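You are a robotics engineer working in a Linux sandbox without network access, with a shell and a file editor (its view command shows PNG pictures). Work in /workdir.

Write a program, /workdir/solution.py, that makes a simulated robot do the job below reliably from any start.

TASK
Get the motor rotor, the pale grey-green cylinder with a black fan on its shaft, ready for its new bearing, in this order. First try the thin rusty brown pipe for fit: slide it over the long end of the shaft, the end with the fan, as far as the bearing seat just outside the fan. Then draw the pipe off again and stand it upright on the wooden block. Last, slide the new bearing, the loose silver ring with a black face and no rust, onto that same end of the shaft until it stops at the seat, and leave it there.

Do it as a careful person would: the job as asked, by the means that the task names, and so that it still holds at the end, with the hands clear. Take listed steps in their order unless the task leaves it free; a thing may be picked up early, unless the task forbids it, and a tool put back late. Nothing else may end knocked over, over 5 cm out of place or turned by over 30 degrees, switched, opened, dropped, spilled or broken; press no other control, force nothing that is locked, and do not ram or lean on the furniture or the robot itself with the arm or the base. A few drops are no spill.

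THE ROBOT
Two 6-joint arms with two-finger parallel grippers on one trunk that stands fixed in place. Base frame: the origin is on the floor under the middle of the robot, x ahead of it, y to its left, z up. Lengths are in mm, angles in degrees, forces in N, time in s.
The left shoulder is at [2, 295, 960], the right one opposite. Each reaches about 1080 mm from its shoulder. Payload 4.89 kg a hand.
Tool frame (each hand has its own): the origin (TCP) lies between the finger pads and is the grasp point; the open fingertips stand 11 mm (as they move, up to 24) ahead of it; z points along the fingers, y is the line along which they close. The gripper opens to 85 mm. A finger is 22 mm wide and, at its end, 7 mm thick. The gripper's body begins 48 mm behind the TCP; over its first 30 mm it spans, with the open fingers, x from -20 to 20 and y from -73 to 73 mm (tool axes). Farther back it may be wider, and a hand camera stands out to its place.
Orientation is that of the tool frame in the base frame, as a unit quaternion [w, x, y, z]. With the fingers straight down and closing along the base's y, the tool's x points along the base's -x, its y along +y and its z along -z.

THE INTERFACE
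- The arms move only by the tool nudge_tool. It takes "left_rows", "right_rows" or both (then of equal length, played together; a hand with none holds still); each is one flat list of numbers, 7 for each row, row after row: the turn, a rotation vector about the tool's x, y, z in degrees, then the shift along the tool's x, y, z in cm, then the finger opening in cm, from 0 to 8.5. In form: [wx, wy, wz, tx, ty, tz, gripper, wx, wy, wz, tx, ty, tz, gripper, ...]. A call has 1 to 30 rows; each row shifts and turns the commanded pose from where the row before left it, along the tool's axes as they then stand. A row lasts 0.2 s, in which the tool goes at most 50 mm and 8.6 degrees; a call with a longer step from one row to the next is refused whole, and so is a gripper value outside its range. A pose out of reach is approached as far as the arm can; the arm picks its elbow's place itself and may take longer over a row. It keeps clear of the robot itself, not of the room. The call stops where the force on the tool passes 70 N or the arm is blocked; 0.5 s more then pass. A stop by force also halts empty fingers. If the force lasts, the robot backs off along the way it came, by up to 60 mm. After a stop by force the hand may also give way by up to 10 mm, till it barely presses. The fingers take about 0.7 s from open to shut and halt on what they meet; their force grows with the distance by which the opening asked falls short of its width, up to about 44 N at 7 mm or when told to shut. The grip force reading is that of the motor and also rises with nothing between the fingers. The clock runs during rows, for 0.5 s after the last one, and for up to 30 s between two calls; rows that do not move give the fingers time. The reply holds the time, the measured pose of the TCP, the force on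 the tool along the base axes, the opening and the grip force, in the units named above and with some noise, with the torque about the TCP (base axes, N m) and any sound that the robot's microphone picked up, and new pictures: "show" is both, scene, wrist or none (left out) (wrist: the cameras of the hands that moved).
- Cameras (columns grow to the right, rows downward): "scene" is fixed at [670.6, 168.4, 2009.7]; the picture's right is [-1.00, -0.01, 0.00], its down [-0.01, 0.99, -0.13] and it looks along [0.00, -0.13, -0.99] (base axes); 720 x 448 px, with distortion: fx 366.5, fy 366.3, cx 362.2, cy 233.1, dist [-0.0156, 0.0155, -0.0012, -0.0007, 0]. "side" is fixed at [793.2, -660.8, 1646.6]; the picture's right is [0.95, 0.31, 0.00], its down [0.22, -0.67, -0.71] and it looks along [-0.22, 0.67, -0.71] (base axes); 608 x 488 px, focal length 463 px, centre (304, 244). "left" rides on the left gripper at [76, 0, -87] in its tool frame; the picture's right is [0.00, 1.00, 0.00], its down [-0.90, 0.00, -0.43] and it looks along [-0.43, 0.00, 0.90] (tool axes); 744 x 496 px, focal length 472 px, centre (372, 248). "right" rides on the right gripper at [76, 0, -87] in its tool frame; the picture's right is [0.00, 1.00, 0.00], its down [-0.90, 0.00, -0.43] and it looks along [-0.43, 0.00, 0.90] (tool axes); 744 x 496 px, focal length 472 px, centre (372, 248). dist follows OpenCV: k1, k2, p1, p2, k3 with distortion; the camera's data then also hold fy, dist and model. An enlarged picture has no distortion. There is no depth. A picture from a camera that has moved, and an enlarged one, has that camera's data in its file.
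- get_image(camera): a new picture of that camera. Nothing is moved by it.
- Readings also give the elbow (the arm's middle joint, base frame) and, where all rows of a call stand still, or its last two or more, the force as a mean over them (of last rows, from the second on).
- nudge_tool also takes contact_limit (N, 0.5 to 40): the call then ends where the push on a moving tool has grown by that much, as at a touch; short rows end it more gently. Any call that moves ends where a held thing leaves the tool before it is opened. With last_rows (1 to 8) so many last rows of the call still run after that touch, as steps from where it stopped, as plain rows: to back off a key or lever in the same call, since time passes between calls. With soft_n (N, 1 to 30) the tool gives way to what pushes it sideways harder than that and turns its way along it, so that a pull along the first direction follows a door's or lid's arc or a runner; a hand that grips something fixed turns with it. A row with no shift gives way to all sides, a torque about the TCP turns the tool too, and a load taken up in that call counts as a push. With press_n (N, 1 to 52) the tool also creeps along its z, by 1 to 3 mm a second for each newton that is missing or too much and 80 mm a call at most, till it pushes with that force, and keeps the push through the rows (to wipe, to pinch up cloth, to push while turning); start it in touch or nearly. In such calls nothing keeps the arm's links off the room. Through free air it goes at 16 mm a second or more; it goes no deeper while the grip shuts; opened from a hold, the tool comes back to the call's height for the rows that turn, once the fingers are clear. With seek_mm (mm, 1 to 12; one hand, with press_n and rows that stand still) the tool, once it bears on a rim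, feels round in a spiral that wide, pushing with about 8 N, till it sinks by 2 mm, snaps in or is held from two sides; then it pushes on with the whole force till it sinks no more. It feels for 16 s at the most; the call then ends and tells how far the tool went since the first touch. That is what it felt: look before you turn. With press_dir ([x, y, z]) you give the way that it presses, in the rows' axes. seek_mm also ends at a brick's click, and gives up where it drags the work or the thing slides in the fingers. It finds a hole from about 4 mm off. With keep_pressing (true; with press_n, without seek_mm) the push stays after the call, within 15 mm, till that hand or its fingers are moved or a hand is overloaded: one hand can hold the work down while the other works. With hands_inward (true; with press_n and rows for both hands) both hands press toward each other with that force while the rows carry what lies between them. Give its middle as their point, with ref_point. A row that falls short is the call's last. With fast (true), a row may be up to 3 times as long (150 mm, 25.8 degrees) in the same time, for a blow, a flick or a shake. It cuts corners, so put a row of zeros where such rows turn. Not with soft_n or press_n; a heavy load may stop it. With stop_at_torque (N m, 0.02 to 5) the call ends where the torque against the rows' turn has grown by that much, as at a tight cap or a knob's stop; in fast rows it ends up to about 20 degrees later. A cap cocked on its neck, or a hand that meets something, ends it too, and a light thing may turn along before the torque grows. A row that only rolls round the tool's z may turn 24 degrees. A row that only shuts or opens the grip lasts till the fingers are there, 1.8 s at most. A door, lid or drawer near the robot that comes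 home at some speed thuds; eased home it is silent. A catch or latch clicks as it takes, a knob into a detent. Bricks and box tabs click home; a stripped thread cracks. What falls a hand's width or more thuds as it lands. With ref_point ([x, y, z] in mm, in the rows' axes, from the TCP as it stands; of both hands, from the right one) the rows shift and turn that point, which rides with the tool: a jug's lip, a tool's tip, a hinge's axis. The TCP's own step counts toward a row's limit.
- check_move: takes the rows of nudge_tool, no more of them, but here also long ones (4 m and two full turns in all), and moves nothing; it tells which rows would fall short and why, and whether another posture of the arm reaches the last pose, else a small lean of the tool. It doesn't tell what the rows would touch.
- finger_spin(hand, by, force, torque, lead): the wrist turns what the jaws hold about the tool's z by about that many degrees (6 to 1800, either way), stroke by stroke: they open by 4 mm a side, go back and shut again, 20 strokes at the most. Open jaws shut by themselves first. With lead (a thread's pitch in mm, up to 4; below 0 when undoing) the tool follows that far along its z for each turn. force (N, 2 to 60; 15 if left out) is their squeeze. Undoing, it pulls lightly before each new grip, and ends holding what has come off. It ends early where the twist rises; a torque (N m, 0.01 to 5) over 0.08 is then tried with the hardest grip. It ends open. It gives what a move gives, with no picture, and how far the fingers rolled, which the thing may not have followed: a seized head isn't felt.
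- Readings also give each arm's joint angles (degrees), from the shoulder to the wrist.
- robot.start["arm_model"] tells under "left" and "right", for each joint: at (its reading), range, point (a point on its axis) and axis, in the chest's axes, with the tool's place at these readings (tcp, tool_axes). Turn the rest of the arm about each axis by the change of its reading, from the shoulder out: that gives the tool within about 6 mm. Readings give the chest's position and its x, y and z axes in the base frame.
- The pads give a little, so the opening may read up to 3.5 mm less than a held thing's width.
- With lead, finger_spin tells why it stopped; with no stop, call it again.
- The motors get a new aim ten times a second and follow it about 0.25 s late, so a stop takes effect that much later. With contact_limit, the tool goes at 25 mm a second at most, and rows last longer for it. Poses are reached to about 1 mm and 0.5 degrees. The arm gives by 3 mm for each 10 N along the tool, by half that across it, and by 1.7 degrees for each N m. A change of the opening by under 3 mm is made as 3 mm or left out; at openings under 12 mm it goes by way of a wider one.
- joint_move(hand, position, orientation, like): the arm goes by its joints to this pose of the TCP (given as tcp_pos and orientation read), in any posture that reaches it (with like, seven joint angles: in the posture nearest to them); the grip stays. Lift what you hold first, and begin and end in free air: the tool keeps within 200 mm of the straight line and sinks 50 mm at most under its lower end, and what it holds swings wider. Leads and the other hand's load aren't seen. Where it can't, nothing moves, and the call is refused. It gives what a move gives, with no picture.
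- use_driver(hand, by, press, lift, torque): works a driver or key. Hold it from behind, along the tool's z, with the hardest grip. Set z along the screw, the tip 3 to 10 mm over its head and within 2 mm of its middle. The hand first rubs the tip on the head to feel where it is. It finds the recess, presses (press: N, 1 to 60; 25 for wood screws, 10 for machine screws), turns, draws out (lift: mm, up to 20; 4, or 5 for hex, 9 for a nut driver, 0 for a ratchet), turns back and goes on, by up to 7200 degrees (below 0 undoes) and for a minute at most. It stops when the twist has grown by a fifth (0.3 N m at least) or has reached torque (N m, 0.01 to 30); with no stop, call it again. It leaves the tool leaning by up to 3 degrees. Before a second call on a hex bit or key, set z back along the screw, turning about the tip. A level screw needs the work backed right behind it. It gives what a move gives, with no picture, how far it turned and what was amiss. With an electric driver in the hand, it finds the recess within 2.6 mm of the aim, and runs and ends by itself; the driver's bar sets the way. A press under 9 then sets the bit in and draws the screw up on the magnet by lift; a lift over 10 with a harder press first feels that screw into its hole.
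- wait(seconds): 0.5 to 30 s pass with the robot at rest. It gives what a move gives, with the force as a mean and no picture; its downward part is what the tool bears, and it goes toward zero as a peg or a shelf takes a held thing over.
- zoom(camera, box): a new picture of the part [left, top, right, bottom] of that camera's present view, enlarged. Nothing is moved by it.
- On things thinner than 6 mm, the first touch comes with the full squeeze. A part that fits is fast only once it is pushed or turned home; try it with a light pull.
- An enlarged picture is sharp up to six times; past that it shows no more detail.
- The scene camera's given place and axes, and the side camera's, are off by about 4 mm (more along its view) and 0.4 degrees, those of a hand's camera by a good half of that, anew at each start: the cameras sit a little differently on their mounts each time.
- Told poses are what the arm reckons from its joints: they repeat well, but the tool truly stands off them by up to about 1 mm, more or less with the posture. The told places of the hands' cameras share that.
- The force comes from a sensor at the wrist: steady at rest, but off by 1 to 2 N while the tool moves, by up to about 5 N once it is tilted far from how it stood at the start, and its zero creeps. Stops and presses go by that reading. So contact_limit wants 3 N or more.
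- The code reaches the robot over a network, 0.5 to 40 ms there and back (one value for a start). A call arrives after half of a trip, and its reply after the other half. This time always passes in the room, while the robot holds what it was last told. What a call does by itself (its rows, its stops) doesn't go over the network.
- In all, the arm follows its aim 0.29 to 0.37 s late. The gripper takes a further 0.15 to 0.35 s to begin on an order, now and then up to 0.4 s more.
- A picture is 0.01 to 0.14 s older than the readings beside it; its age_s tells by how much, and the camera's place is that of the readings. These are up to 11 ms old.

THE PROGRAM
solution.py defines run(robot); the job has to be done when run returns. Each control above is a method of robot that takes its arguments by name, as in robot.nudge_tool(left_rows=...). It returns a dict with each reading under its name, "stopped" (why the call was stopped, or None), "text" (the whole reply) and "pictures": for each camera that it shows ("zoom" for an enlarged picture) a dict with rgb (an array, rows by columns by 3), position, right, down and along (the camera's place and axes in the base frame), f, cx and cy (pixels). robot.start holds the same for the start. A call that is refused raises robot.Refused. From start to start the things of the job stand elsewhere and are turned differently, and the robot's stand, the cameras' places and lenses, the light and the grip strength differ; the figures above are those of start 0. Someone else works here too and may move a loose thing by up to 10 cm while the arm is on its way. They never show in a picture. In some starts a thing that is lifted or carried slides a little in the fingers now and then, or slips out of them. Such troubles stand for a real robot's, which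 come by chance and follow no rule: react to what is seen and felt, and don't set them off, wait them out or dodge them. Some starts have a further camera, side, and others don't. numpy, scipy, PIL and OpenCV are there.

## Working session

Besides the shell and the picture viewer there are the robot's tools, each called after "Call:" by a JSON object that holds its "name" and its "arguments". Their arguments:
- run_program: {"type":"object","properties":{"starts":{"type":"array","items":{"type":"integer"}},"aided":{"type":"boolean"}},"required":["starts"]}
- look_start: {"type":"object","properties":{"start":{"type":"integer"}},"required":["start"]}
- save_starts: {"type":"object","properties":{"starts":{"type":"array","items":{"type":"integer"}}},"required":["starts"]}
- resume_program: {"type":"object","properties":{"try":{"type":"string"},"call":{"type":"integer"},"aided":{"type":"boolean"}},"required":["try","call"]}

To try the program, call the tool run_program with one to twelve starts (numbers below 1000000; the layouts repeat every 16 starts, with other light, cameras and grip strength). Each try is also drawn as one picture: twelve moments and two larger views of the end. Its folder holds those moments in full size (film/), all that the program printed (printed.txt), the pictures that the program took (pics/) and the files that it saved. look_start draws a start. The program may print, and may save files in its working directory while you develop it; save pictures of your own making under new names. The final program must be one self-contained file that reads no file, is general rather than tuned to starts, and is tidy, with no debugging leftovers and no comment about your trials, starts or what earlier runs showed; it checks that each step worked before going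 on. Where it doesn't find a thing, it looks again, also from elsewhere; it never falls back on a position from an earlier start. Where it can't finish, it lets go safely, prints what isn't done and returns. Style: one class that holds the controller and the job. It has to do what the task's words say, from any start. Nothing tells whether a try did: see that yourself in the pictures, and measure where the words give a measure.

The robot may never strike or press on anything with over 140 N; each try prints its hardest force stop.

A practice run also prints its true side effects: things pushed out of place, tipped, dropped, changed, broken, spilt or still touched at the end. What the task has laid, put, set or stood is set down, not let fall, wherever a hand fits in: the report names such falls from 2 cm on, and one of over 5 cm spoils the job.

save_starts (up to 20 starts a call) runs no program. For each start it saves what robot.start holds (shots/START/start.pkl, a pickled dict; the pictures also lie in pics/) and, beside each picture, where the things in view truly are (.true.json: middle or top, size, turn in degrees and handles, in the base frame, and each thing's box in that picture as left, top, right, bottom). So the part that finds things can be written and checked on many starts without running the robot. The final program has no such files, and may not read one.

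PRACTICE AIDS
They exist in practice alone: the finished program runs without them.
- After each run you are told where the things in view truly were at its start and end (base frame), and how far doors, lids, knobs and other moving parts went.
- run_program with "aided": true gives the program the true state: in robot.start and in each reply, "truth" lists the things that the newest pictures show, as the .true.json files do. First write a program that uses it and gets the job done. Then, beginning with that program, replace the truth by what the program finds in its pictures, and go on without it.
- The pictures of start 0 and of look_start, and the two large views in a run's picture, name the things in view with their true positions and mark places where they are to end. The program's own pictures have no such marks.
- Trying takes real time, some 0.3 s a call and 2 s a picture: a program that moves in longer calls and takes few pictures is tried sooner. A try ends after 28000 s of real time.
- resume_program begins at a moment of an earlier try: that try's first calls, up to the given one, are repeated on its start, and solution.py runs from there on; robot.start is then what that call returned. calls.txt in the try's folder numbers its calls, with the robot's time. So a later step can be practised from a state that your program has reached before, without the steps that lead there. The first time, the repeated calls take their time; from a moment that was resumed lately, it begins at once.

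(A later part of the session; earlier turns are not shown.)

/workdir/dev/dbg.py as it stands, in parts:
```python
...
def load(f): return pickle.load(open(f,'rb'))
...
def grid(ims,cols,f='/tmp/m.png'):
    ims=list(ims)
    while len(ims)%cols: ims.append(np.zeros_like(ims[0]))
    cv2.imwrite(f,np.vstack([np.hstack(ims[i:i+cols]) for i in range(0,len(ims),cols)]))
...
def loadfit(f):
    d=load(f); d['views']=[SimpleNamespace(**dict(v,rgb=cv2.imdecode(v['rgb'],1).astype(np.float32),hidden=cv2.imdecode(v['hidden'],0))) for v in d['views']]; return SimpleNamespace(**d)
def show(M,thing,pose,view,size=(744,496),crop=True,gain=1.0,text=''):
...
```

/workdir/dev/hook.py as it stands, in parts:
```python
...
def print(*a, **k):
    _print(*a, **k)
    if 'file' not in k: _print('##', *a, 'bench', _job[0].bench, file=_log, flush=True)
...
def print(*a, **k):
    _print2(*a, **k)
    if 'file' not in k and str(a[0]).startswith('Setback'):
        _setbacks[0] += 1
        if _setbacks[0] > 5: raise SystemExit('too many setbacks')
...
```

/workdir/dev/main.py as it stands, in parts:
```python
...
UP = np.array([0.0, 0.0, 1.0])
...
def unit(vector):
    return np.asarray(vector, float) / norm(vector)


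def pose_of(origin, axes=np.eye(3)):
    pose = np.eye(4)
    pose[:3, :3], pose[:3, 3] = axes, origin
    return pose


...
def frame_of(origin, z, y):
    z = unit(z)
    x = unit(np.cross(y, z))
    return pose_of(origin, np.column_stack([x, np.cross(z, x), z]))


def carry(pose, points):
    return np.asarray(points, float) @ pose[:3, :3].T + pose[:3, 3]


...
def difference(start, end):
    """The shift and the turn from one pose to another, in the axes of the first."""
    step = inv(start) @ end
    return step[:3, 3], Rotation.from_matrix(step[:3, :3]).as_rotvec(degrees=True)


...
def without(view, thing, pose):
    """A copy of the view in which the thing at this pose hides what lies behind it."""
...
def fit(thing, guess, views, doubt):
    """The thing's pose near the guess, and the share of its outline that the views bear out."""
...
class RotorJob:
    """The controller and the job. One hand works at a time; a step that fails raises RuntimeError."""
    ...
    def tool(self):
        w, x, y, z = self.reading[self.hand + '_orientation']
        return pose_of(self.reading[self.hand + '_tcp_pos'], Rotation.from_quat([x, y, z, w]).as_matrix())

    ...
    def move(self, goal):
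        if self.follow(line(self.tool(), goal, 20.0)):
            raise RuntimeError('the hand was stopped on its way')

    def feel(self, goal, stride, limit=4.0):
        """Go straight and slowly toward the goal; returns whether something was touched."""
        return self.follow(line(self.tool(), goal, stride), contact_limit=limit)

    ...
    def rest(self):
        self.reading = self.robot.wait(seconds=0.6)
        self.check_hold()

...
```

```bash
cd /workdir; for s in 3 4 6 7 8; do echo == $s; grep -n "fit_bearing\|slide<slide_to_seat" runs/012_start$s/log.txt | tail -n 12 | grep "feel<slide\|measure_hold\|confirm" | sed 's/ q=\[[^]]*\]//' | cut -c1-175; done
cat dev/main.py > solution.py; cat >> solution.py <<'EOF'

def run(robot):
    job = RotorJob.__new__(RotorJob)
    job.robot, job.reading, job.hand, job.part = robot, robot.start, 'right', None
    job.opening = {'right': 0.0}
    np.set_printoptions(precision=2, suppress=True, linewidth=170)
    axis = unit([0.002, -0.987, 0.159])
    frame = frame_of((0, 0, 0), axis, UP)
    job.rest()
    start = job.tool()
    def tell(what):
        job.rest()
        r = robot.get_image(camera='scene')
        t = [x for x in r['truth'] if x['name'] in ('new bearing', 'front bearing seat')]
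        print(what, frame[:3, :3].T @ (job.tool() - start)[:3, 3], job.reading['right_force'], job.reading['right_torque'], [(x.get('centre') or x.get('top'), x.get('yaw'), x.get('tilt')) for x in t])
    tell('held')
    for dx, dy in ((0, -0.5), (0, -1), (0, -1.5), (0, -2), (0.6, -1), (-0.6, -1), (-1.2, -1), (-0.6, -0.4), (-0.6, -1.6)):
        job.move(pose_of(frame[:3, :3] @ [dx, dy, 3]) @ start)
        job.feel(pose_of(frame[:3, :3] @ [dx, dy, -10]) @ start, 1.0)
        tell(f'poke {dx} {dy}')
EOF
```

```text
== 3
60: 100.1 r feel<slide<slide_to_seat n=7 at [836.1, -261.7, 952.3] F=[0.5, -1.2, -1.8] w=24.0 mouth [0.32 0.19 5.88] 
61: 104.5 r feel<slide<slide_to_seat n=22 at [836.2, -243.9, 949.2] F=[-0.7, -1.6, -3.4] w=24.0 mouth [  0.87  -0.44 -12.09] STOP stopped in row 19 (right hand): the force on 
62: 105.8 r feel<slide<slide_to_seat n=7 at [836.2, -243.9, 949.4] F=[-0.4, -1.9, -2.0] w=24.0 mouth [  0.8   -0.13 -12.09] STOP stopped in row 4 (right hand): the force on th
187: 349.1 r feel<slide<slide_to_seat n=7 at [841.2, -218.7, 935.1] F=[0.8, -1.5, -2.7] w=39.6 mouth [-0.3   0.89  6.01] 
188: 351.1 r feel<slide<slide_to_seat n=22 at [841.5, -214.7, 934.3] F=[0.7, -1.6, -1.1] w=39.6 mouth [0.03 0.82 1.93] STOP stopped in row 7 (right hand): the force on the too
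189: 352.4 r feel<slide<slide_to_seat n=19 at [841.7, -214.8, 934.2] F=[0.4, -1.3, -0.9] w=39.6 mouth [0.19 0.87 1.99] STOP stopped in row 4 (right hand): the force on the too
190:  fit092 bearing measure_hold<slide_to_seat<fit_bearing s=0.69 at [ 839.7 -185.5  922.2] z [0.001, -0.988, 0.154] moved [-0.16 -0.61 -1.37 -0.   -0.  ]
191:  fit093 bearing measure_hold<slide_to_seat<fit_bearing s=0.77 at [ 839.7 -184.5  922.1] z [0.001, -0.988, 0.154] moved [-0.13 -0.55 -2.37 -0.   -0.  ]
196:  fit094 bearing confirm<bearing_sits<fit_bearing s=0.56 at [ 839.5 -183.5  923. ] z [-0.009, -0.985, 0.17] moved [-0.61  0.37 -3.22 -0.77 -0.82]
197:  fit095 rotor confirm<bearing_sits<fit_bearing s=0.78 at [ 840.2 -183.8  921. ] z [0.003, -0.987, 0.159] moved [ 0.77 -0.58 -1.32 -0.09  0.09]
== 4
106: 157.7 r feel<slide<slide_to_seat n=7 at [839.7, -315.0, 954.4] F=[-0.6, -0.1, -2.5] w=24.0 mouth [ 0.32 -0.17  6.25] 
107: 162.0 r feel<slide<slide_to_seat n=22 at [839.3, -296.6, 953.3] F=[-0.2, -0.7, -2.6] w=24.0 mouth [ -0.03   1.23 -11.91] STOP stopped in row 19 (right hand): the force on
108: 163.3 r feel<slide<slide_to_seat n=7 at [839.4, -296.7, 952.9] F=[-0.5, -0.8, -2.6] w=24.0 mouth [  0.07   0.82 -11.87] STOP stopped in row 4 (right hand): the force on t
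168: 287.1 r feel<slide<slide_to_seat n=7 at [842.0, -270.3, 934.4] F=[-2.0, -1.8, -1.6] w=40.0 mouth [1.12 0.97 5.68] 
169: 289.8 r feel<slide<slide_to_seat n=22 at [841.6, -261.2, 932.8] F=[-2.7, -1.9, -0.3] w=40.0 mouth [ 0.76  0.8  -3.55] STOP stopped in row 11 (right hand): the force on th
170: 291.1 r feel<slide<slide_to_seat n=14 at [841.5, -261.2, 932.8] F=[-1.4, -1.3, -0.6] w=39.6 mouth [ 0.69  0.81 -3.56] STOP stopped in row 4 (right hand): the force on the
171:  fit084 bearing measure_hold<slide_to_seat<fit_bearing s=0.77 at [ 840.3 -233.9  921.2] z [0.001, -0.986, 0.167] moved [ 0.02 -0.1   0.73  0.    0.  ]
172:  fit085 bearing measure_hold<slide_to_seat<fit_bearing s=0.78 at [ 840.3 -234.1  921.3] z [0.001, -0.986, 0.167] moved [ 0.02 -0.1   0.99  0.    0.  ]
177:  fit086 bearing confirm<bearing_sits<fit_bearing s=0.55 at [ 839.2 -235.8  920.9] z [-0.006, -0.986, 0.167] moved [-0.87 -0.98  2.57  0.05 -0.38]
178:  fit087 rotor confirm<bearing_sits<fit_bearing s=0.78 at [ 839.4 -237.2  920.3] z [0.004, -0.986, 0.169] moved [ 0.16 -0.96  0.23  0.   -0.03]
== 6
63:  99.7 r feel<slide<slide_to_seat n=7 at [836.2, -314.3, 950.4] F=[1.6, -0.7, -3.8] w=24.0 mouth [-0.03  0.23  4.65] 
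64: 103.9 r feel<slide<slide_to_seat n=21 at [836.5, -297.7, 946.9] F=[0.6, -2.1, -2.7] w=24.0 mouth [ -0.55  -0.33 -12.34] STOP stopped in row 19 (right hand): the force on t
65: 105.2 r feel<slide<slide_to_seat n=7 at [836.4, -297.5, 947.3] F=[0.9, -1.4, -4.4] w=24.0 mouth [ -0.68  -0.09 -12.43] STOP stopped in row 4 (right hand): the force on the
115: 223.3 r feel<slide<slide_to_seat n=7 at [842.2, -269.5, 934.9] F=[2.0, -0.7, -2.1] w=39.6 mouth [0.18 0.91 6.25] 
116: 225.8 r feel<slide<slide_to_seat n=22 at [842.1, -259.7, 933.2] F=[1.7, 1.1, -1.0] w=39.6 mouth [-0.    0.68 -3.66] STOP stopped in row 10 (right hand): the force on the 
117: 227.2 r feel<slide<slide_to_seat n=14 at [842.0, -259.7, 933.2] F=[1.9, -1.3, -1.9] w=39.6 mouth [-0.12  0.61 -3.65] STOP stopped in row 4 (right hand): the force on the 
118:  fit053 bearing measure_hold<slide_to_seat<fit_bearing s=0.75 at [ 839.8 -236.8  922.5] z [0.004, -0.987, 0.162] moved [0.06 0.44 3.48 0.   0.  ]
119:  fit054 bearing measure_hold<slide_to_seat<fit_bearing s=0.84 at [ 839.8 -238.5  922.6] z [0.004, -0.987, 0.162] moved [ 0.08  0.26  5.16 -0.    0.  ]
124:  fit055 bearing confirm<bearing_sits<fit_bearing s=0.52 at [ 840.3 -235.6  921.9] z [-0.001, -0.986, 0.165] moved [ 0.62  0.16  2.22 -0.06 -0.3 ]
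125:  fit056 rotor confirm<bearing_sits<fit_bearing s=0.78 at [ 840.7 -237.   921.1] z [-0.001, -0.986, 0.166] moved [ 1.12 -0.11 -0.21 -0.04 -0.02]
== 7
60: 100.7 r feel<slide<slide_to_seat n=22 at [787.4, -257.9, 949.2] F=[1.0, -1.7, -1.5] w=24.2 mouth [0.32 0.56 0.59] STOP stopped in row 8 (right hand): the force on the tool
61: 104.0 r feel<slide<slide_to_seat n=18 at [786.8, -245.9, 946.9] F=[1.1, -1.7, -2.1] w=24.2 mouth [  0.02  -0.16 -11.53] STOP stopped in row 14 (right hand): the force on t
62: 105.4 r feel<slide<slide_to_seat n=8 at [786.9, -245.9, 947.0] F=[0.3, -1.8, -1.9] w=24.2 mouth [ -0.02   0.14 -11.56] STOP stopped in row 4 (right hand): the force on the
113: 219.8 r feel<slide<slide_to_seat n=7 at [792.0, -218.3, 934.2] F=[1.0, 0.5, 0.2] w=39.8 mouth [-0.03 -0.31  5.79] 
114: 222.4 r feel<slide<slide_to_seat n=22 at [792.6, -211.1, 932.9] F=[0.8, -0.1, 0.6] w=39.8 mouth [ 0.57 -0.3  -1.53] STOP stopped in row 10 (right hand): the force on the 
115: 223.6 r feel<slide<slide_to_seat n=16 at [792.5, -211.2, 932.7] F=[0.5, 0.0, 0.8] w=39.8 mouth [ 0.44 -0.31 -1.52] STOP stopped in row 3 (right hand): the force on the to
116:  fit049 bearing measure_hold<slide_to_seat<fit_bearing s=0.78 at [ 790.6 -184.1  920.9] z [-0.009, -0.987, 0.158] moved [-0.41 -0.06  0.51  0.   -0.  ]
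117:  fit050 bearing measure_hold<slide_to_seat<fit_bearing s=0.80 at [ 790.6 -184.5  920.9] z [-0.009, -0.987, 0.158] moved [-0.41 -0.08  0.93  0.   -0.  ]
122:  fit051 bearing confirm<bearing_sits<fit_bearing s=0.58 at [ 790.9 -184.4  921.3] z [-0.012, -0.985, 0.175] moved [-0.23  0.34  0.93 -0.9  -0.48]
123:  fit052 rotor confirm<bearing_sits<fit_bearing s=0.79 at [ 790.9 -183.7  920.8] z [-0.002, -0.987, 0.158] moved [ 0.34 -0.46 -1.41  0.    0.26]
== 8
63: 100.3 r feel<slide<slide_to_seat n=22 at [886.7, -309.2, 949.3] F=[0.5, -2.1, -1.0] w=24.0 mouth [0.43 0.11 0.94] STOP stopped in row 8 (right hand): the force on the tool
64: 103.6 r feel<slide<slide_to_seat n=18 at [886.9, -296.5, 947.8] F=[0.7, -2.3, -0.3] w=24.0 mouth [  0.05   0.13 -11.75] STOP stopped in row 14 (right hand): the force on t
65: 104.8 r feel<slide<slide_to_seat n=7 at [886.8, -296.9, 947.3] F=[0.3, -2.5, 0.3] w=24.0 mouth [ -0.18  -0.39 -11.43] STOP stopped in row 3 (right hand): the force on the 
173: 323.6 r feel<slide<slide_to_seat n=8 at [890.3, -267.6, 934.3] F=[0.7, -1.6, 0.0] w=39.7 mouth [-0.56  0.07  5.68] 
174: 325.9 r feel<slide<slide_to_seat n=22 at [890.8, -261.5, 933.6] F=[0.0, -2.5, 0.4] w=39.7 mouth [ 0.    0.31 -0.44] STOP stopped in row 9 (right hand): the force on the t
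175: 327.2 r feel<slide<slide_to_seat n=17 at [890.9, -261.5, 933.6] F=[0.4, -2.6, 1.0] w=39.7 mouth [ 0.1   0.31 -0.44] STOP stopped in row 4 (right hand): the force on the t
176:  fit081 bearing measure_hold<slide_to_seat<fit_bearing s=0.89 at [ 891.5 -239.1  922.5] z [0.006, -0.988, 0.157] moved [ 0.32 -0.17  2.91  0.    0.  ]
177:  fit082 bearing measure_hold<slide_to_seat<fit_bearing s=0.87 at [ 891.5 -239.4  922.5] z [0.006, -0.988, 0.157] moved [ 0.31 -0.19  3.28  0.    0.  ]
182:  fit083 bearing confirm<bearing_sits<fit_bearing s=0.59 at [ 891.4 -236.4  922.1] z [-0.008, -0.988, 0.154] moved [ 0.22 -0.1   0.22  0.2  -0.76]
183:  fit084 rotor confirm<bearing_sits<fit_bearing s=0.74 at [ 891.8 -235.7  921.4] z [-0.001, -0.987, 0.161] moved [ 0.67 -0.41 -1.06 -0.12 -0.18]
```

Call:
{"name": "resume_program", "arguments": {"try": "012_start8", "call": 150, "aided": true}}

```text
start 8: the program ran to its end; ended at 366 s after 39 calls; force stops 0; side effects: bearing front is still touched; picture: runs/014_start8/film.png
truly, at the start (base frame, mm): steel drift pipe middle [746.0, -117.0, 873.0], turned 0.0 degrees; front bearing seat top [890.0, -235.0, 922.0], turned -90.0 degrees; hardwood block top [790.0, -350.0, 898.0], turned -90.0 degrees; new bearing middle [784.0, 487.0, 866.0], turned 144.0 degrees
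truly, at the end (base frame, mm): steel drift pipe middle [781.0, -351.0, 965.0], turned -36.0 degrees; front bearing seat top [890.0, -236.0, 922.0], turned -90.0 degrees; hardwood block top [790.0, -350.0, 898.0], turned -90.0 degrees; new bearing middle [890.0, -242.0, 923.0], turned -3.0 degrees; new bearing inner race middle [890.0, -242.0, 923.0], turned to -8.4 degrees (shut 0.0, open 360.0); motor rotor middle [890.0, -145.0, 907.0], turned -90.0 degrees; hardwood block middle [790.0, -350.0, 879.0], turned -90.0 degrees; pump seal plate middle [1078.0, -195.0, 894.0], turned -105.0 degrees; earth lug middle [1112.0, -123.0, 866.0], turned -75.0 degrees; front puller jaw middle [1167.0, -244.0, 873.0], turned to -0.3 degrees (shut -6.0, open 28.0); long brass screw middle [1103.0, -86.0, 863.0], turned -166.0 degrees; upper puller jaw middle [1193.0, -242.0, 936.0], turned to 21.0 degrees (shut -6.0, open 28.0); bearing puller middle [1193.0, -296.0, 903.0], turned -90.0 degrees; puller spindle middle [1193.0, -230.0, 886.0], slid to 0.0 (shut -60.0, open 2.0); puller screw middle [1193.0, -342.0, 897.0], turned to -0.0 degrees (shut -14400.0, open 480.0); pressure switch middle [1186.0, -366.0, 873.0], turned -92.0 degrees
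truly, parts that move: new bearing inner race turns from 0 (shut) to 360 (open) degrees: -1 at the start, -8.5 to 5.6 on the way, -8.4 at the end; front puller jaw turns from -6 (shut) to 28 (open) degrees: -0.3 at the start, -0.3 to -0.3 on the way, -0.3 at the end; upper puller jaw turns from -6 (shut) to 28 (open) degrees: 21 at the start, 21 to 21 on the way, 21 at the end; puller spindle slides from -60 (shut) to 2 (open) mm: 0 at the start, 0 to 0 on the way, 0 at the end; puller screw turns from -14400 (shut) to 480 (open) degrees: -0 at the start, -0 to -0 on the way, -0 at the end
held [0. 0. 0.] [0.7, -2.0, 0.6] [-0.01, 0.11, 0.13] [([890.0, -235.0, 922.0], -90.0, None), ([891.0, -242.0, 924.0], -2.0, 83)]
poke 0 -0.5 [-0.5   0.03 -1.41] [0.8, -1.0, 2.8] [0.11, 0.11, 0.12] [([890.0, -235.0, 923.0], -90.0, None), ([890.0, -241.0, 924.0], -2.0, 83)]
poke 0 -1 [ 0.2  -1.17 -0.29] [0.0, -1.4, 1.1] [0.01, 0.06, 0.09] [([890.0, -236.0, 922.0], -90.0, None), ([891.0, -242.0, 923.0], -3.0, 83)]
poke 0 -1.5 [-0.2  -1.43 -0.54] [0.1, -1.9, 0.5] [0.08, 0.06, 0.1] [([890.0, -236.0, 922.0], -90.0, None), ([891.0, -242.0, 923.0], -3.0, 83)]
poke 0 -2 [ 0.   -1.42 -0.63] [-0.9, -1.3, 3.2] [0.09, 0.06, 0.08] [([890.0, -236.0, 922.0], -90.0, None), ([891.0, -242.0, 923.0], -3.0, 83)]
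poke 0.6 -1 [ 0.6  -1.   -0.06] [-2.4, -0.7, 3.5] [0.1, 0.14, 0.18] [([890.0, -236.0, 922.0], -90.0, None), ([891.0, -243.0, 923.0], -2.0, 83)]
poke -0.6 -1 [-0.1  -1.52 -0.65] [0.2, -2.0, 1.5] [0.0, 0.09, 0.09] [([890.0, -236.0, 922.0], -90.0, None), ([890.0, -242.0, 923.0], -3.0, 83)]
poke -1.2 -1 [-0.8  -1.27 -0.31] [1.2, -1.5, 1.0] [0.02, 0.15, 0.14] [([890.0, -236.0, 922.0], -90.0, None), ([890.0, -242.0, 923.0], -3.0, 83)]
poke -0.6 -0.4 [-1.   -0.72  0.08] [0.7, -1.7, 0.3] [0.02, 0.12, 0.11] [([890.0, -236.0, 922.0], -90.0, None), ([889.0, -243.0, 923.0], -3.0, 83)]
poke -0.6 -1.6 [-0.6  -1.27 -0.31] [0.6, -2.5, 0.7] [0.08, 0.08, 0.11] [([890.0, -236.0, 922.0], -90.0, None), ([890.0, -242.0, 923.0], -3.0, 83)]
```

```bash
cd /workdir; for s in 011_start1 011_start2 012_start3 012_start4 012_start5 012_start6 012_start7 012_start8; do echo == $s; grep "set_fingers<pick\|left the tool\|set_fingers<let_go.*w=[34][0-9]\.\|^##" runs/$s/log.txt | sed 's/ q=\[[^]]*\]//; s/F=\[[^]]*\]//' | cut -c1-130; done
```

```text
== 011_start1
## Done: finding the rotor and the block. bench 859.5
## Setback: the pipe is no longer where it was. bench 859.5
 171.6 r set_fingers<pick<take n=1 at [646.4, -76.5, 888.0]  w=23.9 
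## Setback: the pipe met no stop on the shaft. bench 859.5
## Setback: the pipe met no stop on the shaft. bench 859.5
 329.6 r set_fingers<let_go<put_back n=1 at [646.3, -75.5, 934.0]  w=30.0 
## Setback: the pipe does not sit well in the fingers. bench 859.5
## Setback: the pipe is out of reach. bench 859.5
== 011_start2
## Done: finding the rotor and the block. bench 858.75
  67.2 r set_fingers<pick<take n=1 at [646.3, -76.3, 887.8]  w=24.1 
## Setback: the pipe met no stop on the shaft. bench 858.75
## Setback: the pipe met no stop on the shaft. bench 858.75
## Setback: the pipe met no stop on the shaft. bench 858.75
## Done: trying the pipe on the shaft. bench 858.75
 298.8 r set_fingers<let_go<set_down n=1 at [686.7, -327.1, 979.2]  w=30.4 
## Done: standing the pipe on the block. bench 858.75
 346.9 l set_fingers<pick<take n=1 at [753.7, 492.7, 886.2]  w=40.0 
 348.2 l move<get_clear<pick n=3 at [753.8, 492.8, 931.0]  w=29.2 STOP stopped in row 3 (left hand): the held thing left the tool;
## Setback: the bearing has left the fingers. bench 858.75
 404.3 l set_fingers<pick<take n=1 at [754.2, 493.5, 886.1]  w=39.6 
 421.0 l set_fingers<let_go<set_down n=1 at [753.5, 167.7, 886.2]  w=46.0 
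 464.1 r set_fingers<pick<take n=1 at [746.9, 162.9, 886.2]  w=39.6 
## Setback: the shaft is out of reach. bench 858.75
== 012_start3
## Done: finding the rotor and the block. bench 859.5
  68.0 r set_fingers<pick<take n=1 at [696.4, -73.8, 888.1]  w=24.0 
## Done: trying the pipe on the shaft. bench 859.5
 136.6 r set_fingers<let_go<set_down n=1 at [734.8, -317.0, 971.7]  w=30.4 
## Done: standing the pipe on the block. bench 859.5
 177.4 l set_fingers<pick<take n=1 at [922.7, 309.5, 885.8]  w=40.0 
 184.1 l travel<set_down<take n=11 at [899.2, 196.8, 930.4]  w=0.0 STOP stopped in row 7 (left hand): the held thing left the tool
## Setback: the bearing has left the fingers. bench 859.5
 248.7 l set_fingers<pick<take n=1 at [907.9, 252.3, 886.0]  w=40.0 
 256.1 l travel<set_down<take n=9 at [885.2, 126.9, 931.6]  w=14.8 STOP stopped in row 9 (left hand): the held thing left the tool
## Setback: the bearing has left the fingers. bench 859.5
 312.8 r set_fingers<pick<take n=1 at [882.9, 128.3, 885.6]  w=39.6 
 355.8 r set_fingers<let_go<fit_bearing n=1 at [841.7, -214.8, 934.1]  w=45.6 
## Done: sliding the bearing to its seat. bench 859.5
## Done: seeing that the pipe still stands. bench 859.5
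== 012_start4
## Done: finding the rotor and the block. bench 860.25
  67.8 r set_fingers<pick<take n=1 at [697.0, -127.0, 888.3]  w=24.0 
  87.4 r move<sight_shaft<slide_to_seat n=3 at [838.5, -381.4, 948.4]  w=0.0 STOP stopped in row 3 (right hand): the held thing le
## Setback: the pipe has left the fingers. bench 860.25
 131.1 r set_fingers<pick<take n=1 at [890.4, -374.6, 888.5]  w=24.0 
## Done: trying the pipe on the shaft. bench 860.25
 192.3 r set_fingers<let_go<set_down n=1 at [714.7, -337.6, 975.6]  w=30.4 
## Done: standing the pipe on the block. bench 860.25
 245.2 r set_fingers<pick<take n=1 at [667.0, 241.2, 886.1]  w=40.0 
 294.9 r set_fingers<let_go<fit_bearing n=1 at [841.7, -261.1, 933.0]  w=46.0 
## Done: sliding the bearing to its seat. bench 860.25
## Done: seeing that the pipe still stands. bench 860.25
== 012_start5
## Done: finding the rotor and the block. bench 859.5
  66.1 r set_fingers<pick<take n=1 at [746.1, -24.4, 888.6]  w=24.0 
## Done: trying the pipe on the shaft. bench 859.5
 128.9 r set_fingers<let_go<set_down n=1 at [758.2, -238.1, 973.8]  w=30.5 
## Done: standing the pipe on the block. bench 859.5
## Setback: the fingers met something on their way to the bearing. bench 859.5
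 227.3 l set_fingers<pick<take n=1 at [836.6, 451.6, 886.8]  w=39.6 
 243.4 l set_fingers<let_go<set_down n=1 at [859.1, 203.0, 890.3]  w=46.1 
 289.1 r set_fingers<pick<take n=1 at [857.8, 203.8, 886.2]  w=39.6 
 300.4 r travel<travel<sight_shaft n=61 at [642.2, -132.2, 1082.3]  w=17.5 STOP stopped in row 30 (right hand): the held thing lef
## Setback: the bearing has left the fingers. bench 859.5
## Setback: the bearing was not found. bench 859.5
== 012_start6
## Done: finding the rotor and the block. bench 858.75
  67.0 r set_fingers<pick<take n=1 at [696.1, -126.3, 888.3]  w=24.0 
## Done: trying the pipe on the shaft. bench 858.75
 134.8 r set_fingers<let_go<set_down n=1 at [721.5, -341.7, 975.3]  w=30.3 
## Done: standing the pipe on the block. bench 858.75
 189.2 r set_fingers<pick<take n=1 at [733.6, 218.8, 886.4]  w=39.6 
 230.5 r set_fingers<let_go<fit_bearing n=1 at [842.2, -259.8, 932.2]  w=45.6 
## Done: sliding the bearing to its seat. bench 858.75
## Done: seeing that the pipe still stands. bench 858.75
== 012_start7
## Done: finding the rotor and the block. bench 860.25
  66.3 r set_fingers<pick<take n=1 at [647.0, -74.7, 887.8]  w=24.2 
## Done: trying the pipe on the shaft. bench 860.25
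 135.9 r set_fingers<let_go<set_down n=1 at [685.0, -315.6, 973.2]  w=30.4 
## Done: standing the pipe on the block. bench 860.25
 184.1 r set_fingers<pick<take n=1 at [657.7, 268.1, 886.1]  w=39.8 
 227.5 r set_fingers<let_go<fit_bearing n=1 at [792.5, -211.2, 932.6]  w=45.6 
## Done: sliding the bearing to its seat. bench 860.25
## Done: seeing that the pipe still stands. bench 860.25
== 012_start8
## Done: finding the rotor and the block. bench 860.25
  72.4 r set_fingers<pick<take n=1 at [747.0, -125.9, 888.4]  w=24.0 
## Done: trying the pipe on the shaft. bench 860.25
 133.6 r set_fingers<let_go<set_down n=1 at [770.1, -340.2, 974.0]  w=30.4 
## Done: standing the pipe on the block. bench 860.25
 175.5 l set_fingers<pick<take n=1 at [784.0, 491.5, 886.3]  w=39.7 
 193.3 l set_fingers<let_go<set_down n=1 at [848.8, 91.4, 886.4]  w=46.1 
 239.6 r set_fingers<pick<take n=1 at [846.5, 81.4, 886.1]  w=39.7 
 245.3 r travel<sight_shaft<slide_to_seat n=54 at [848.2, 73.3, 1031.9]  w=0.0 STOP stopped in row 6 (right hand): the held thing 
## Setback: the bearing has left the fingers. bench 860.25
 294.0 r set_fingers<pick<take n=1 at [830.4, 86.6, 886.0]  w=39.7 
 331.0 r set_fingers<let_go<fit_bearing n=1 at [890.9, -261.5, 933.5]  w=46.1 
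## Done: sliding the bearing to its seat. bench 860.25
## Done: seeing that the pipe still stands. bench 860.25
```

```bash
cd /workdir; cat dev/dbg.py | head -70; cat dev/sf.py
```

```text
import pickle, json, glob, os, cv2, numpy as np
from scipy.spatial.transform import Rotation
np.set_printoptions(precision=2, suppress=True, linewidth=170)
def load(f): return pickle.load(open(f,'rb'))
def loadpic(f):
    p=json.load(open(f[:-4]+'.json')); p['rgb']=cv2.imread(f)[:,:,::-1]; return p
def tool_of(st,h='right'):
    q=st[h+'_orientation']; T=np.eye(4); T[:3,:3]=Rotation.from_quat([*q[1:],q[0]]).as_matrix(); T[:3,3]=st[h+'_tcp_pos']; return T
def vec(T): return np.r_[T[:3,3],Rotation.from_matrix(T[:3,:3]).as_rotvec(degrees=True)]
def overlay(item,k=1,crop=True,size=(744,496),gain=1.0):
    view,e,off,con,w=item
    im=np.clip(view.rgb[:,:,::-1]*gain,0,255).astype(np.uint8); im[view.hidden>0]//=2
    lo=np.array([0,0]); hi=np.array(im.shape[1::-1])
    if crop:
        lo=np.maximum(e.pixels.min(0)-15,0).astype(int); hi=np.minimum(e.pixels.max(0)+15,hi).astype(int)
    im=im[lo[1]:hi[1],lo[0]:hi[0]]; k=min(size[0]/im.shape[1],size[1]/im.shape[0])
    im=cv2.resize(im,None,fx=k,fy=k,interpolation=cv2.INTER_CUBIC)
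    noise=np.hypot(0.5,0.12*e.scale)
    for p,o,c,n in zip(e.pixels,off,con,noise):
        q=((p+0.5-lo)*k-0.5)*16
        cv2.circle(im,tuple(q.astype(int)),20,(0,255,0) if c>0.3 and abs(o)<1.5*n else (0,0,255),-1,cv2.LINE_AA,4)
    c=np.zeros((size[1],size[0],3),np.uint8); c[:im.shape[0],:im.shape[1]]=im[:size[1],:size[0]]; return c
def grid(ims,cols,f='/tmp/m.png'):
    ims=list(ims)
    while len(ims)%cols: ims.append(np.zeros_like(ims[0]))
    cv2.imwrite(f,np.vstack([np.hstack(ims[i:i+cols]) for i in range(0,len(ims),cols)]))
def byid(log):
    out={}
    for view,e,off,con,w in log:
        for i in np.unique(e.id):
            m=(e.id==i)&(con>0.3)
            out.setdefault(int(i),[]).append('%5.2f(%2d/%2d)'%(np.median((off/e.scale)[m]) if m.any() else np.nan,m.sum(),(e.id==i).sum()))
    for i in sorted(out): print('   ',i,' '.join(out[i]))
from types import SimpleNamespace
def loadfit(f):
    d=load(f); d['views']=[SimpleNamespace(**dict(v,rgb=cv2.imdecode(v['rgb'],1).astype(np.float32),hidden=cv2.imdecode(v['hidden'],0))) for v in d['views']]; return SimpleNamespace(**d)
def show(M,thing,pose,view,size=(744,496),crop=True,gain=1.0,text=''):
    e=M.edges_in(view,thing,pose)
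    im=np.clip(view.rgb[:,:,::-1]*gain,0,255).astype(np.uint8); im[view.hidden>0]//=2
    lo=np.array([0,0]); hi=np.array(im.shape[1::-1])
    if crop and len(e.pixels)>4:
        lo=np.maximum(e.pixels.min(0)-20,0).astype(int); hi=np.minimum(e.pixels.max(0)+20,hi).astype(int)
    im=im[lo[1]:hi[1],lo[0]:hi[0]]; k=min(size[0]/im.shape[1],size[1]/im.shape[0])
    im=cv2.resize(im,None,fx=k,fy=k,interpolation=cv2.INTER_CUBIC)
    if len(e.pixels)>4:
        off,con=M.edge_offsets(view,e,1.5*e.noise)
        for p,o,c,n in zip(e.pixels,off,con,e.noise):
            q=((p+0.5-lo)*k-0.5)*16
            cv2.circle(im,tuple(q.astype(int)),20,(0,255,0) if c>0.3 and abs(o)<1.5*n else (0,0,255),-1,cv2.LINE_AA,4)
    c=np.zeros((size[1],size[0],3),np.uint8); c[:im.shape[0],:im.shape[1]]=im[:size[1],:size[0]]
    cv2.putText(c,text,(4,14),0,0.5,(0,255,255),1,cv2.LINE_AA); return c
# usage: sf.py RUN n n n ... [cols=3] [w=500] [crop=1] [gain=1] : overlay saved fits
import sys,glob; sys.path.insert(0,'/workdir/dev')
import main as M
from dbg import *
opt=dict(cols=3,w=500,crop=1,gain=1.0); ims=[]; a=[]
for x in sys.argv[1:]:
    if '=' in x: k,v=x.split('='); opt[k]=type(opt[k])(v)
    else: a.append(x)
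run=a[0]
for n in a[1:]:
    if ':' in n: run,n=n.split(':')
    d=loadfit(f"/workdir/runs/{run}/fit{int(n):03d}.pkl"); th={t.name:t for t in M.THINGS}[d.name]
    for v in d.views: ims.append(show(M,th,d.pose,v,(opt['w'],opt['w']*2//3),opt['crop'],opt['gain'],f'{run}:{n} {d.where[:25]} {d.support:.2f}'))
grid(ims,opt['cols'])
```

```bash
cd /workdir/dev; cat > t13.py <<'EOF'
import sys,re; sys.path.insert(0,'/workdir/dev')
import main as M
from dbg import *
from numpy.linalg import inv
for run in ['011_start2']+['012_start%d'%s for s in range(3,9)]:
    lines=open(f'../runs/{run}/log.txt').read().split('\n')
    top=None; best=-1; prev=None
    for i,l in enumerate(lines):
        m=re.match(r'\s+fit(\d+) rotor (\S+) s=([\d.]+)',l)
        if not m: continue
        n,where=int(m[1]),m[2]
        if where.startswith('recognise') : 
            d=loadfit(f'../runs/{run}/fit{n:03d}.pkl')
            if d.doubt[0]<5 and d.support>0.55: top=d.pose
        if where.startswith('confirm<sight'):
            d=loadfit(f'../runs/{run}/fit{n:03d}.pkl')
            if d.doubt[0]>1.5: continue
            ref=d.pose
            g=M.frame_of(top[:3,3],top[:3,2],ref[:3,1])
            out=[]
            for doubt in ((2,2,1,.1,.3,0),(2,1.5,2,.1,.3,0)):
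                p,s=M.fit(M.ROTOR,g,d.views,doubt)
                out.append(M.carry(inv(ref)@p,(0,0,32))-[0,0,32])
            ok=[x for x in lines[i:i+60] if 'feel<slide<slide_to_seat' in x][:1]
            pokes=0
            for x in lines[i:]:
                if 'feel<slide<slide_to_seat' in x: break
                pokes+='pass_step' in x and 'STOP' in x
            print(run,n,'pipe' if d.width<30 else 'bear','top',M.carry(inv(ref)@g,(0,0,32))-[0,0,32],'top+peek',*out,'pokes',pokes, ok[0].split('mouth')[1][:22] if ok else '')
EOF
OMP_NUM_THREADS=1 python3 t13.py
```

```text
012_start3 30 pipe top [ 1.07 -1.5  -0.85] top+peek [-0.   -0.02 -0.34] [0.   0.07 0.35] pokes 0  [0.32 0.19 5.88] 
012_start3 89 bear top [ 1.79 -0.72 -0.77] top+peek [-0.02  0.05  0.01] [-0.02  0.07  0.07] pokes 1  [-0.3   0.89  6.01] 
012_start4 60 pipe top [-1.01 -0.98  0.16] top+peek [-0.    0.08  0.48] [0.   0.14 0.93] pokes 0  [ 0.32 -0.17  6.25] 
012_start4 79 bear top [-0.22 -1.06  0.44] top+peek [-0.03  0.05  0.06] [-0.03  0.04  0.02] pokes 2  [1.12 0.97 5.68] 
012_start5 30 pipe top [ 0.78 -1.09 -0.25] top+peek [-0.01  0.05  0.37] [-0.01  0.13  0.97] pokes 0  [ 0.46 -0.08  5.71] 
012_start6 33 pipe top [ 0.74 -1.54 -0.74] top+peek [ 0.03 -0.17 -0.48] [ 0.05 -0.09  0.18] pokes 0  [-0.03  0.23  4.65] 
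012_start6 52 bear top [ 1.66 -0.54 -0.18] top+peek [ 0.01 -0.01  0.15] [0.01 0.01 0.2 ] pokes 0  [0.18 0.91 6.25] 
012_start7 29 pipe top [ 1.19 -1.12  0.42] top+peek [0.02 0.22 0.73] [0.03 0.26 1.76] pokes 0  [0.32 0.91 6.11] 
012_start7 48 bear top [1.3  0.09 0.55] top+peek [-0.02  0.15 -0.09] [-0.02  0.14 -0.14] pokes 0  [-0.03 -0.31  5.79] 
012_start8 31 pipe top [ 1.17 -1.18  0.43] top+peek [0.03 0.18 0.95] [0.06 0.31 1.95] pokes 0  [ 0.37 -0.13  5.76] 
012_start8 80 bear top [ 1.68 -1.08  0.27] top+peek [-0.1  -0.09 -0.39] [-0.1  -0.12 -0.48] pokes 0  [-0.56  0.07  5.68] 
```

```bash
cd /workdir; for s in 3 4 6 8; do grep "measure_hold<set_down<stand\|confirm<stand" runs/012_start$s/log.txt | cut -c1-140; done; cd dev; cat > t14.py <<'EOF'
import sys,re; sys.path.insert(0,'/workdir/dev')
import main as M
from dbg import *
from numpy.linalg import inv
ims=[]
for run in ['012_start%d'%s for s in range(3,9)]:
    n=[int(m[1]) for l in open(f'../runs/{run}/log.txt') for m in [re.match(r'\s+fit(\d+) pipe measure_hold<set_down',l)] if m][0]
    d=loadfit(f'../runs/{run}/fit{n:03d}.pkl')
    v=M.without(d.views[0],M.PIPE,d.pose)
    p,s=M.fit(M.BLOCK,d.places['block'],[v],(6,6,1,.2,.2,5))
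    print(run,s,np.concatenate(M.difference(d.places['block'],p)))
    ims.append(show(M,M.BLOCK,p,v,(500,333),False,1.0,f'{s:.2f}'))
grid(ims,3)
EOF
OMP_NUM_THREADS=1 python3 t14.py
```

```text
  fit038 pipe measure_hold<set_down<stand_pipe s=0.88 at [ 730.2 -299.2  942.4] z [-0.002, -0.006, 1.0] moved [ 0.23 -0.44  0.26 -0.12  0.19
  fit039 pipe measure_hold<set_down<stand_pipe s=0.88 at [ 730.2 -299.2  942.4] z [-0.002, -0.006, 1.0] moved [ 0.24 -0.47  0.26 -0.14  0.19
  fit040 pipe confirm<stand_pipe s=0.88 at [ 730.1 -299.3  897.1] z [-0.002, -0.001, 1.0] moved [-0.38 -0.01 -0.5   0.04  0.31]
  fit068 pipe measure_hold<set_down<stand_pipe s=0.92 at [ 731.4 -355.8  940.5] z [-0.003, 0.011, 1.0] moved [-0.16 -2.86 -1.29 -0.56  0.22]
  fit069 pipe measure_hold<set_down<stand_pipe s=0.92 at [ 731.4 -355.9  940.5] z [-0.003, 0.011, 1.0] moved [-0.17 -2.94 -1.33 -0.57  0.22]
  fit070 pipe confirm<stand_pipe s=0.85 at [ 731.1 -354.1  898.2] z [-0.002, 0.008, 1.0] moved [-0.89 -0.47  0.08 -0.22  0.4 ]
  fit041 pipe measure_hold<set_down<stand_pipe s=0.89 at [ 731.1 -353.1  942.7] z [-0.006, 0.003, 1.0] moved [-0.08  0.71 -1.22 -0.21 -0.1 ]
  fit042 pipe measure_hold<set_down<stand_pipe s=0.89 at [ 731.1 -353.1  942.7] z [-0.006, 0.003, 1.0] moved [-0.08  0.71 -1.24 -0.2  -0.1 ]
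  fit043 pipe confirm<stand_pipe s=0.89 at [ 731.8 -352.8  897.9] z [-0.006, 0.002, 1.0] moved [ 0.22 -0.13 -0.09 -0.09 -0.1 ]
  fit039 pipe measure_hold<set_down<stand_pipe s=0.92 at [ 780.4 -351.1  943. ] z [0.006, -0.001, 1.0] moved [-0.13  0.52 -0.76  0.08  0.04]
  fit040 pipe measure_hold<set_down<stand_pipe s=0.92 at [ 780.4 -351.1  943. ] z [0.006, -0.001, 1.0] moved [-0.13  0.53 -0.77  0.09  0.04]
  fit041 pipe confirm<stand_pipe s=0.90 at [ 782.2 -350.7  897.5] z [-0.001, -0.002, 1.0] moved [ 0.56 -0.13  0.13  0.17 -0.16]
012_start3 0.0 [ 0.  0.  0. -0. -0. -0.]
012_start4 0.0 [ 0.  0.  0.  0. -0.  0.]
012_start5 0.0 [ 0.  0.  0. -0. -0.  0.]
012_start6 0.0 [ 0.  0.  0.  0.  0. -0.]
012_start7 0.0 [0. 0. 0. 0. 0. 0.]
012_start8 0.0 [0. 0. 0. 0. 0. 0.]
```

View /tmp/m.png

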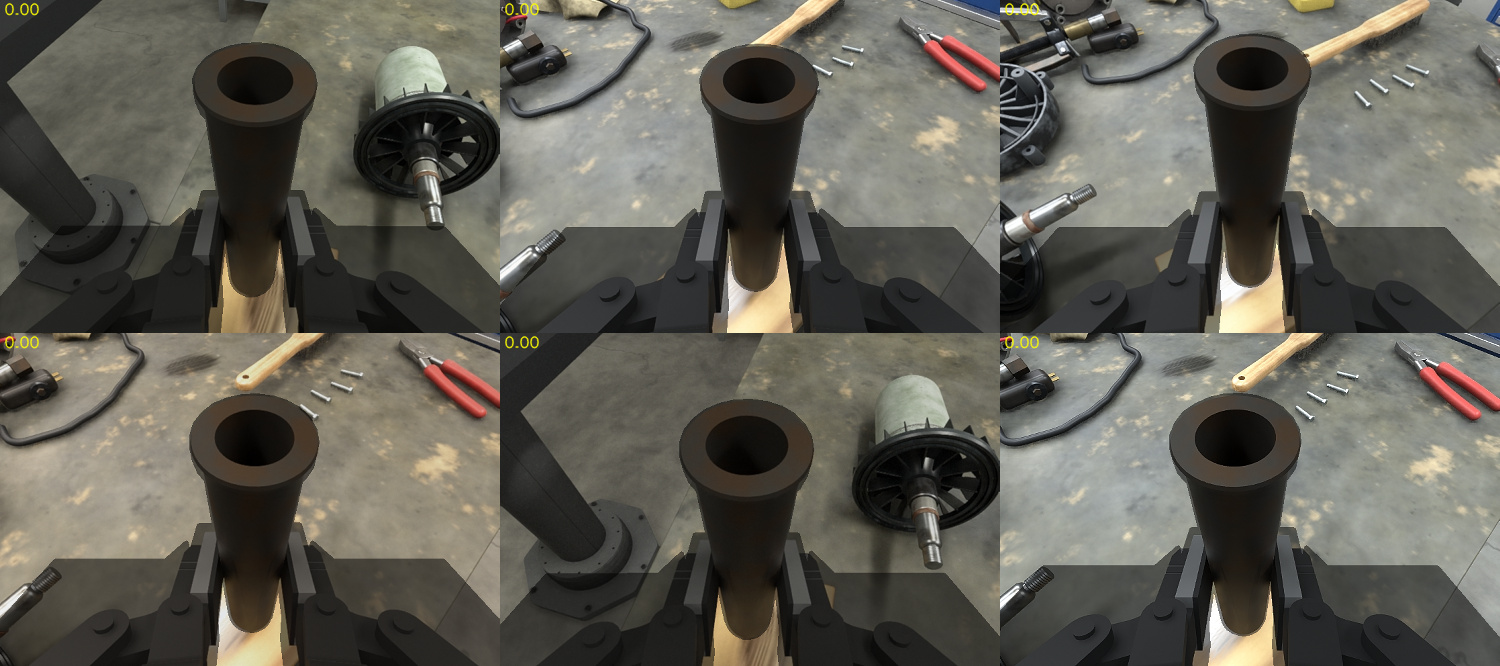

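```bash
cd /workdir; python3 - <<'EOF'
import json
t=json.load(open('shots/0/pics/000_scene.true.json'))
t=t if isinstance(t,list) else t.get('things',t)
print('; '.join(f"{x['name']} {[int(v) for v in (x.get('centre') or x.get('top'))]}" for x in t if 'moves' not in x))
for s in range(16):
    t=json.load(open(f'shots/{s}/pics/000_scene.true.json')); t=t if isinstance(t,list) else t.get('things',t)
    d={x['name']:x for x in t}
    print(s,[ (k[:9],[int(v) for v in (d[k].get('centre') or d[k].get('top'))][:2]) for k in d if k in('front bearing seat','new bearing') or 'old' in k or 'worn' in k])
EOF
```

```text
steel drift pipe [696, -67, 873]; front bearing seat [840, -185, 922]; hardwood block [740, -300, 898]; new bearing [799, 443, 866]
0 [('front bea', [840, -185]), ('new beari', [799, 443])]
1 [('front bea', [790, -185]), ('new beari', [896, 423])]
2 [('front bea', [790, -185]), ('new beari', [754, 488])]
3 [('front bea', [840, -185]), ('new beari', [926, 313])]
4 [('front bea', [840, -235]), ('new beari', [671, 242])]
5 [('front bea', [890, -135]), ('new beari', [785, 459])]
6 [('front bea', [840, -235]), ('new beari', [735, 225])]
7 [('front bea', [790, -185]), ('new beari', [664, 268])]
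8 [('front bea', [890, -235]), ('new beari', [784, 487])]
9 [('front bea', [840, -185]), ('new beari', [698, 314])]
10 [('front bea', [840, -135]), ('new beari', [702, 365])]
11 [('front bea', [840, -185]), ('new beari', [866, 291])]
12 [('front bea', [840, -235]), ('new beari', [830, 326])]
13 [('front bea', [840, -185]), ('new beari', [784, 430])]
14 [('front bea', [840, -185]), ('new beari', [942, 399])]
15 [('front bea', [840, -185]), ('new beari', [896, 281])]
```

View /workdir/shots/3/pics/000_scene.png

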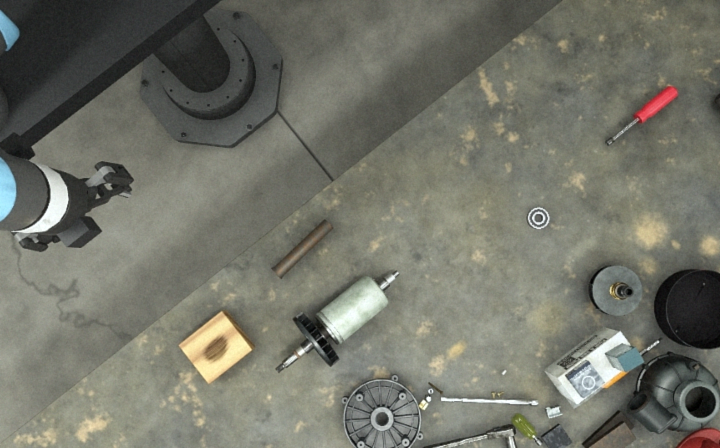

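```bash
cd /workdir; ls runs/012_start3 | grep -v pkl; ls runs/012_start3/pics | tr '\n' ' '
```

```text
calls.txt
film
film.png
log.txt
pics
printed.txt
solution.py
000_left.json 000_left.png 000_right.json 000_right.png 000_scene.json 000_scene.png 000_side.json 000_side.png 005_right.json 005_right.png 009_right.json 009_right.png 012_scene.json 012_scene.png 016_right.json 016_right.png 017_zoom.json 017_zoom.png 021_right.json 021_right.png 022_zoom.json 022_zoom.png 027_right.json 027_right.png 028_zoom.json 028_zoom.png 032_right.json 032_right.png 042_right.json 042_right.png 046_right.json 046_right.png 047_zoom.json 047_zoom.png 051_right.json 051_right.png 052_zoom.json 052_zoom.png 058_right.json 058_right.png 059_zoom.json 059_zoom.png 070_right.json 070_right.png 075_right.json 075_right.png 076_zoom.json 076_zoom.png 082_right.json 082_right.png 090_right.json 090_right.png 097_left.json 097_left.png 098_zoom.json 098_zoom.png 102_left.json 102_left.png 111_left.json 111_left.png 120_right.json 120_right.png 121_zoom.json 121_zoom.png 127_left.json 127_left.png 128_zoom.json 128_zoom.png 131_left.json 131_left.png 140_left.json 140_left.png 149_right.json 149_right.png 150_zoom.json 150_zoom.png 154_right.json 154_right.png 155_zoom.json 155_zoom.png 159_right.json 159_right.png 168_right.json 168_right.png 173_right.json 173_right.png 174_zoom.json 174_zoom.png 179_right.json 179_right.png 180_zoom.json 180_zoom.png 186_right.json 186_right.png 194_right.json 194_right.png 201_right.json 201_right.png 202_zoom.json 202_zoom.png 205_right.json 205_right.png 206_zoom.json 206_zoom.png 209_right.json 209_right.png 210_zoom.json 210_zoom.png 
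```

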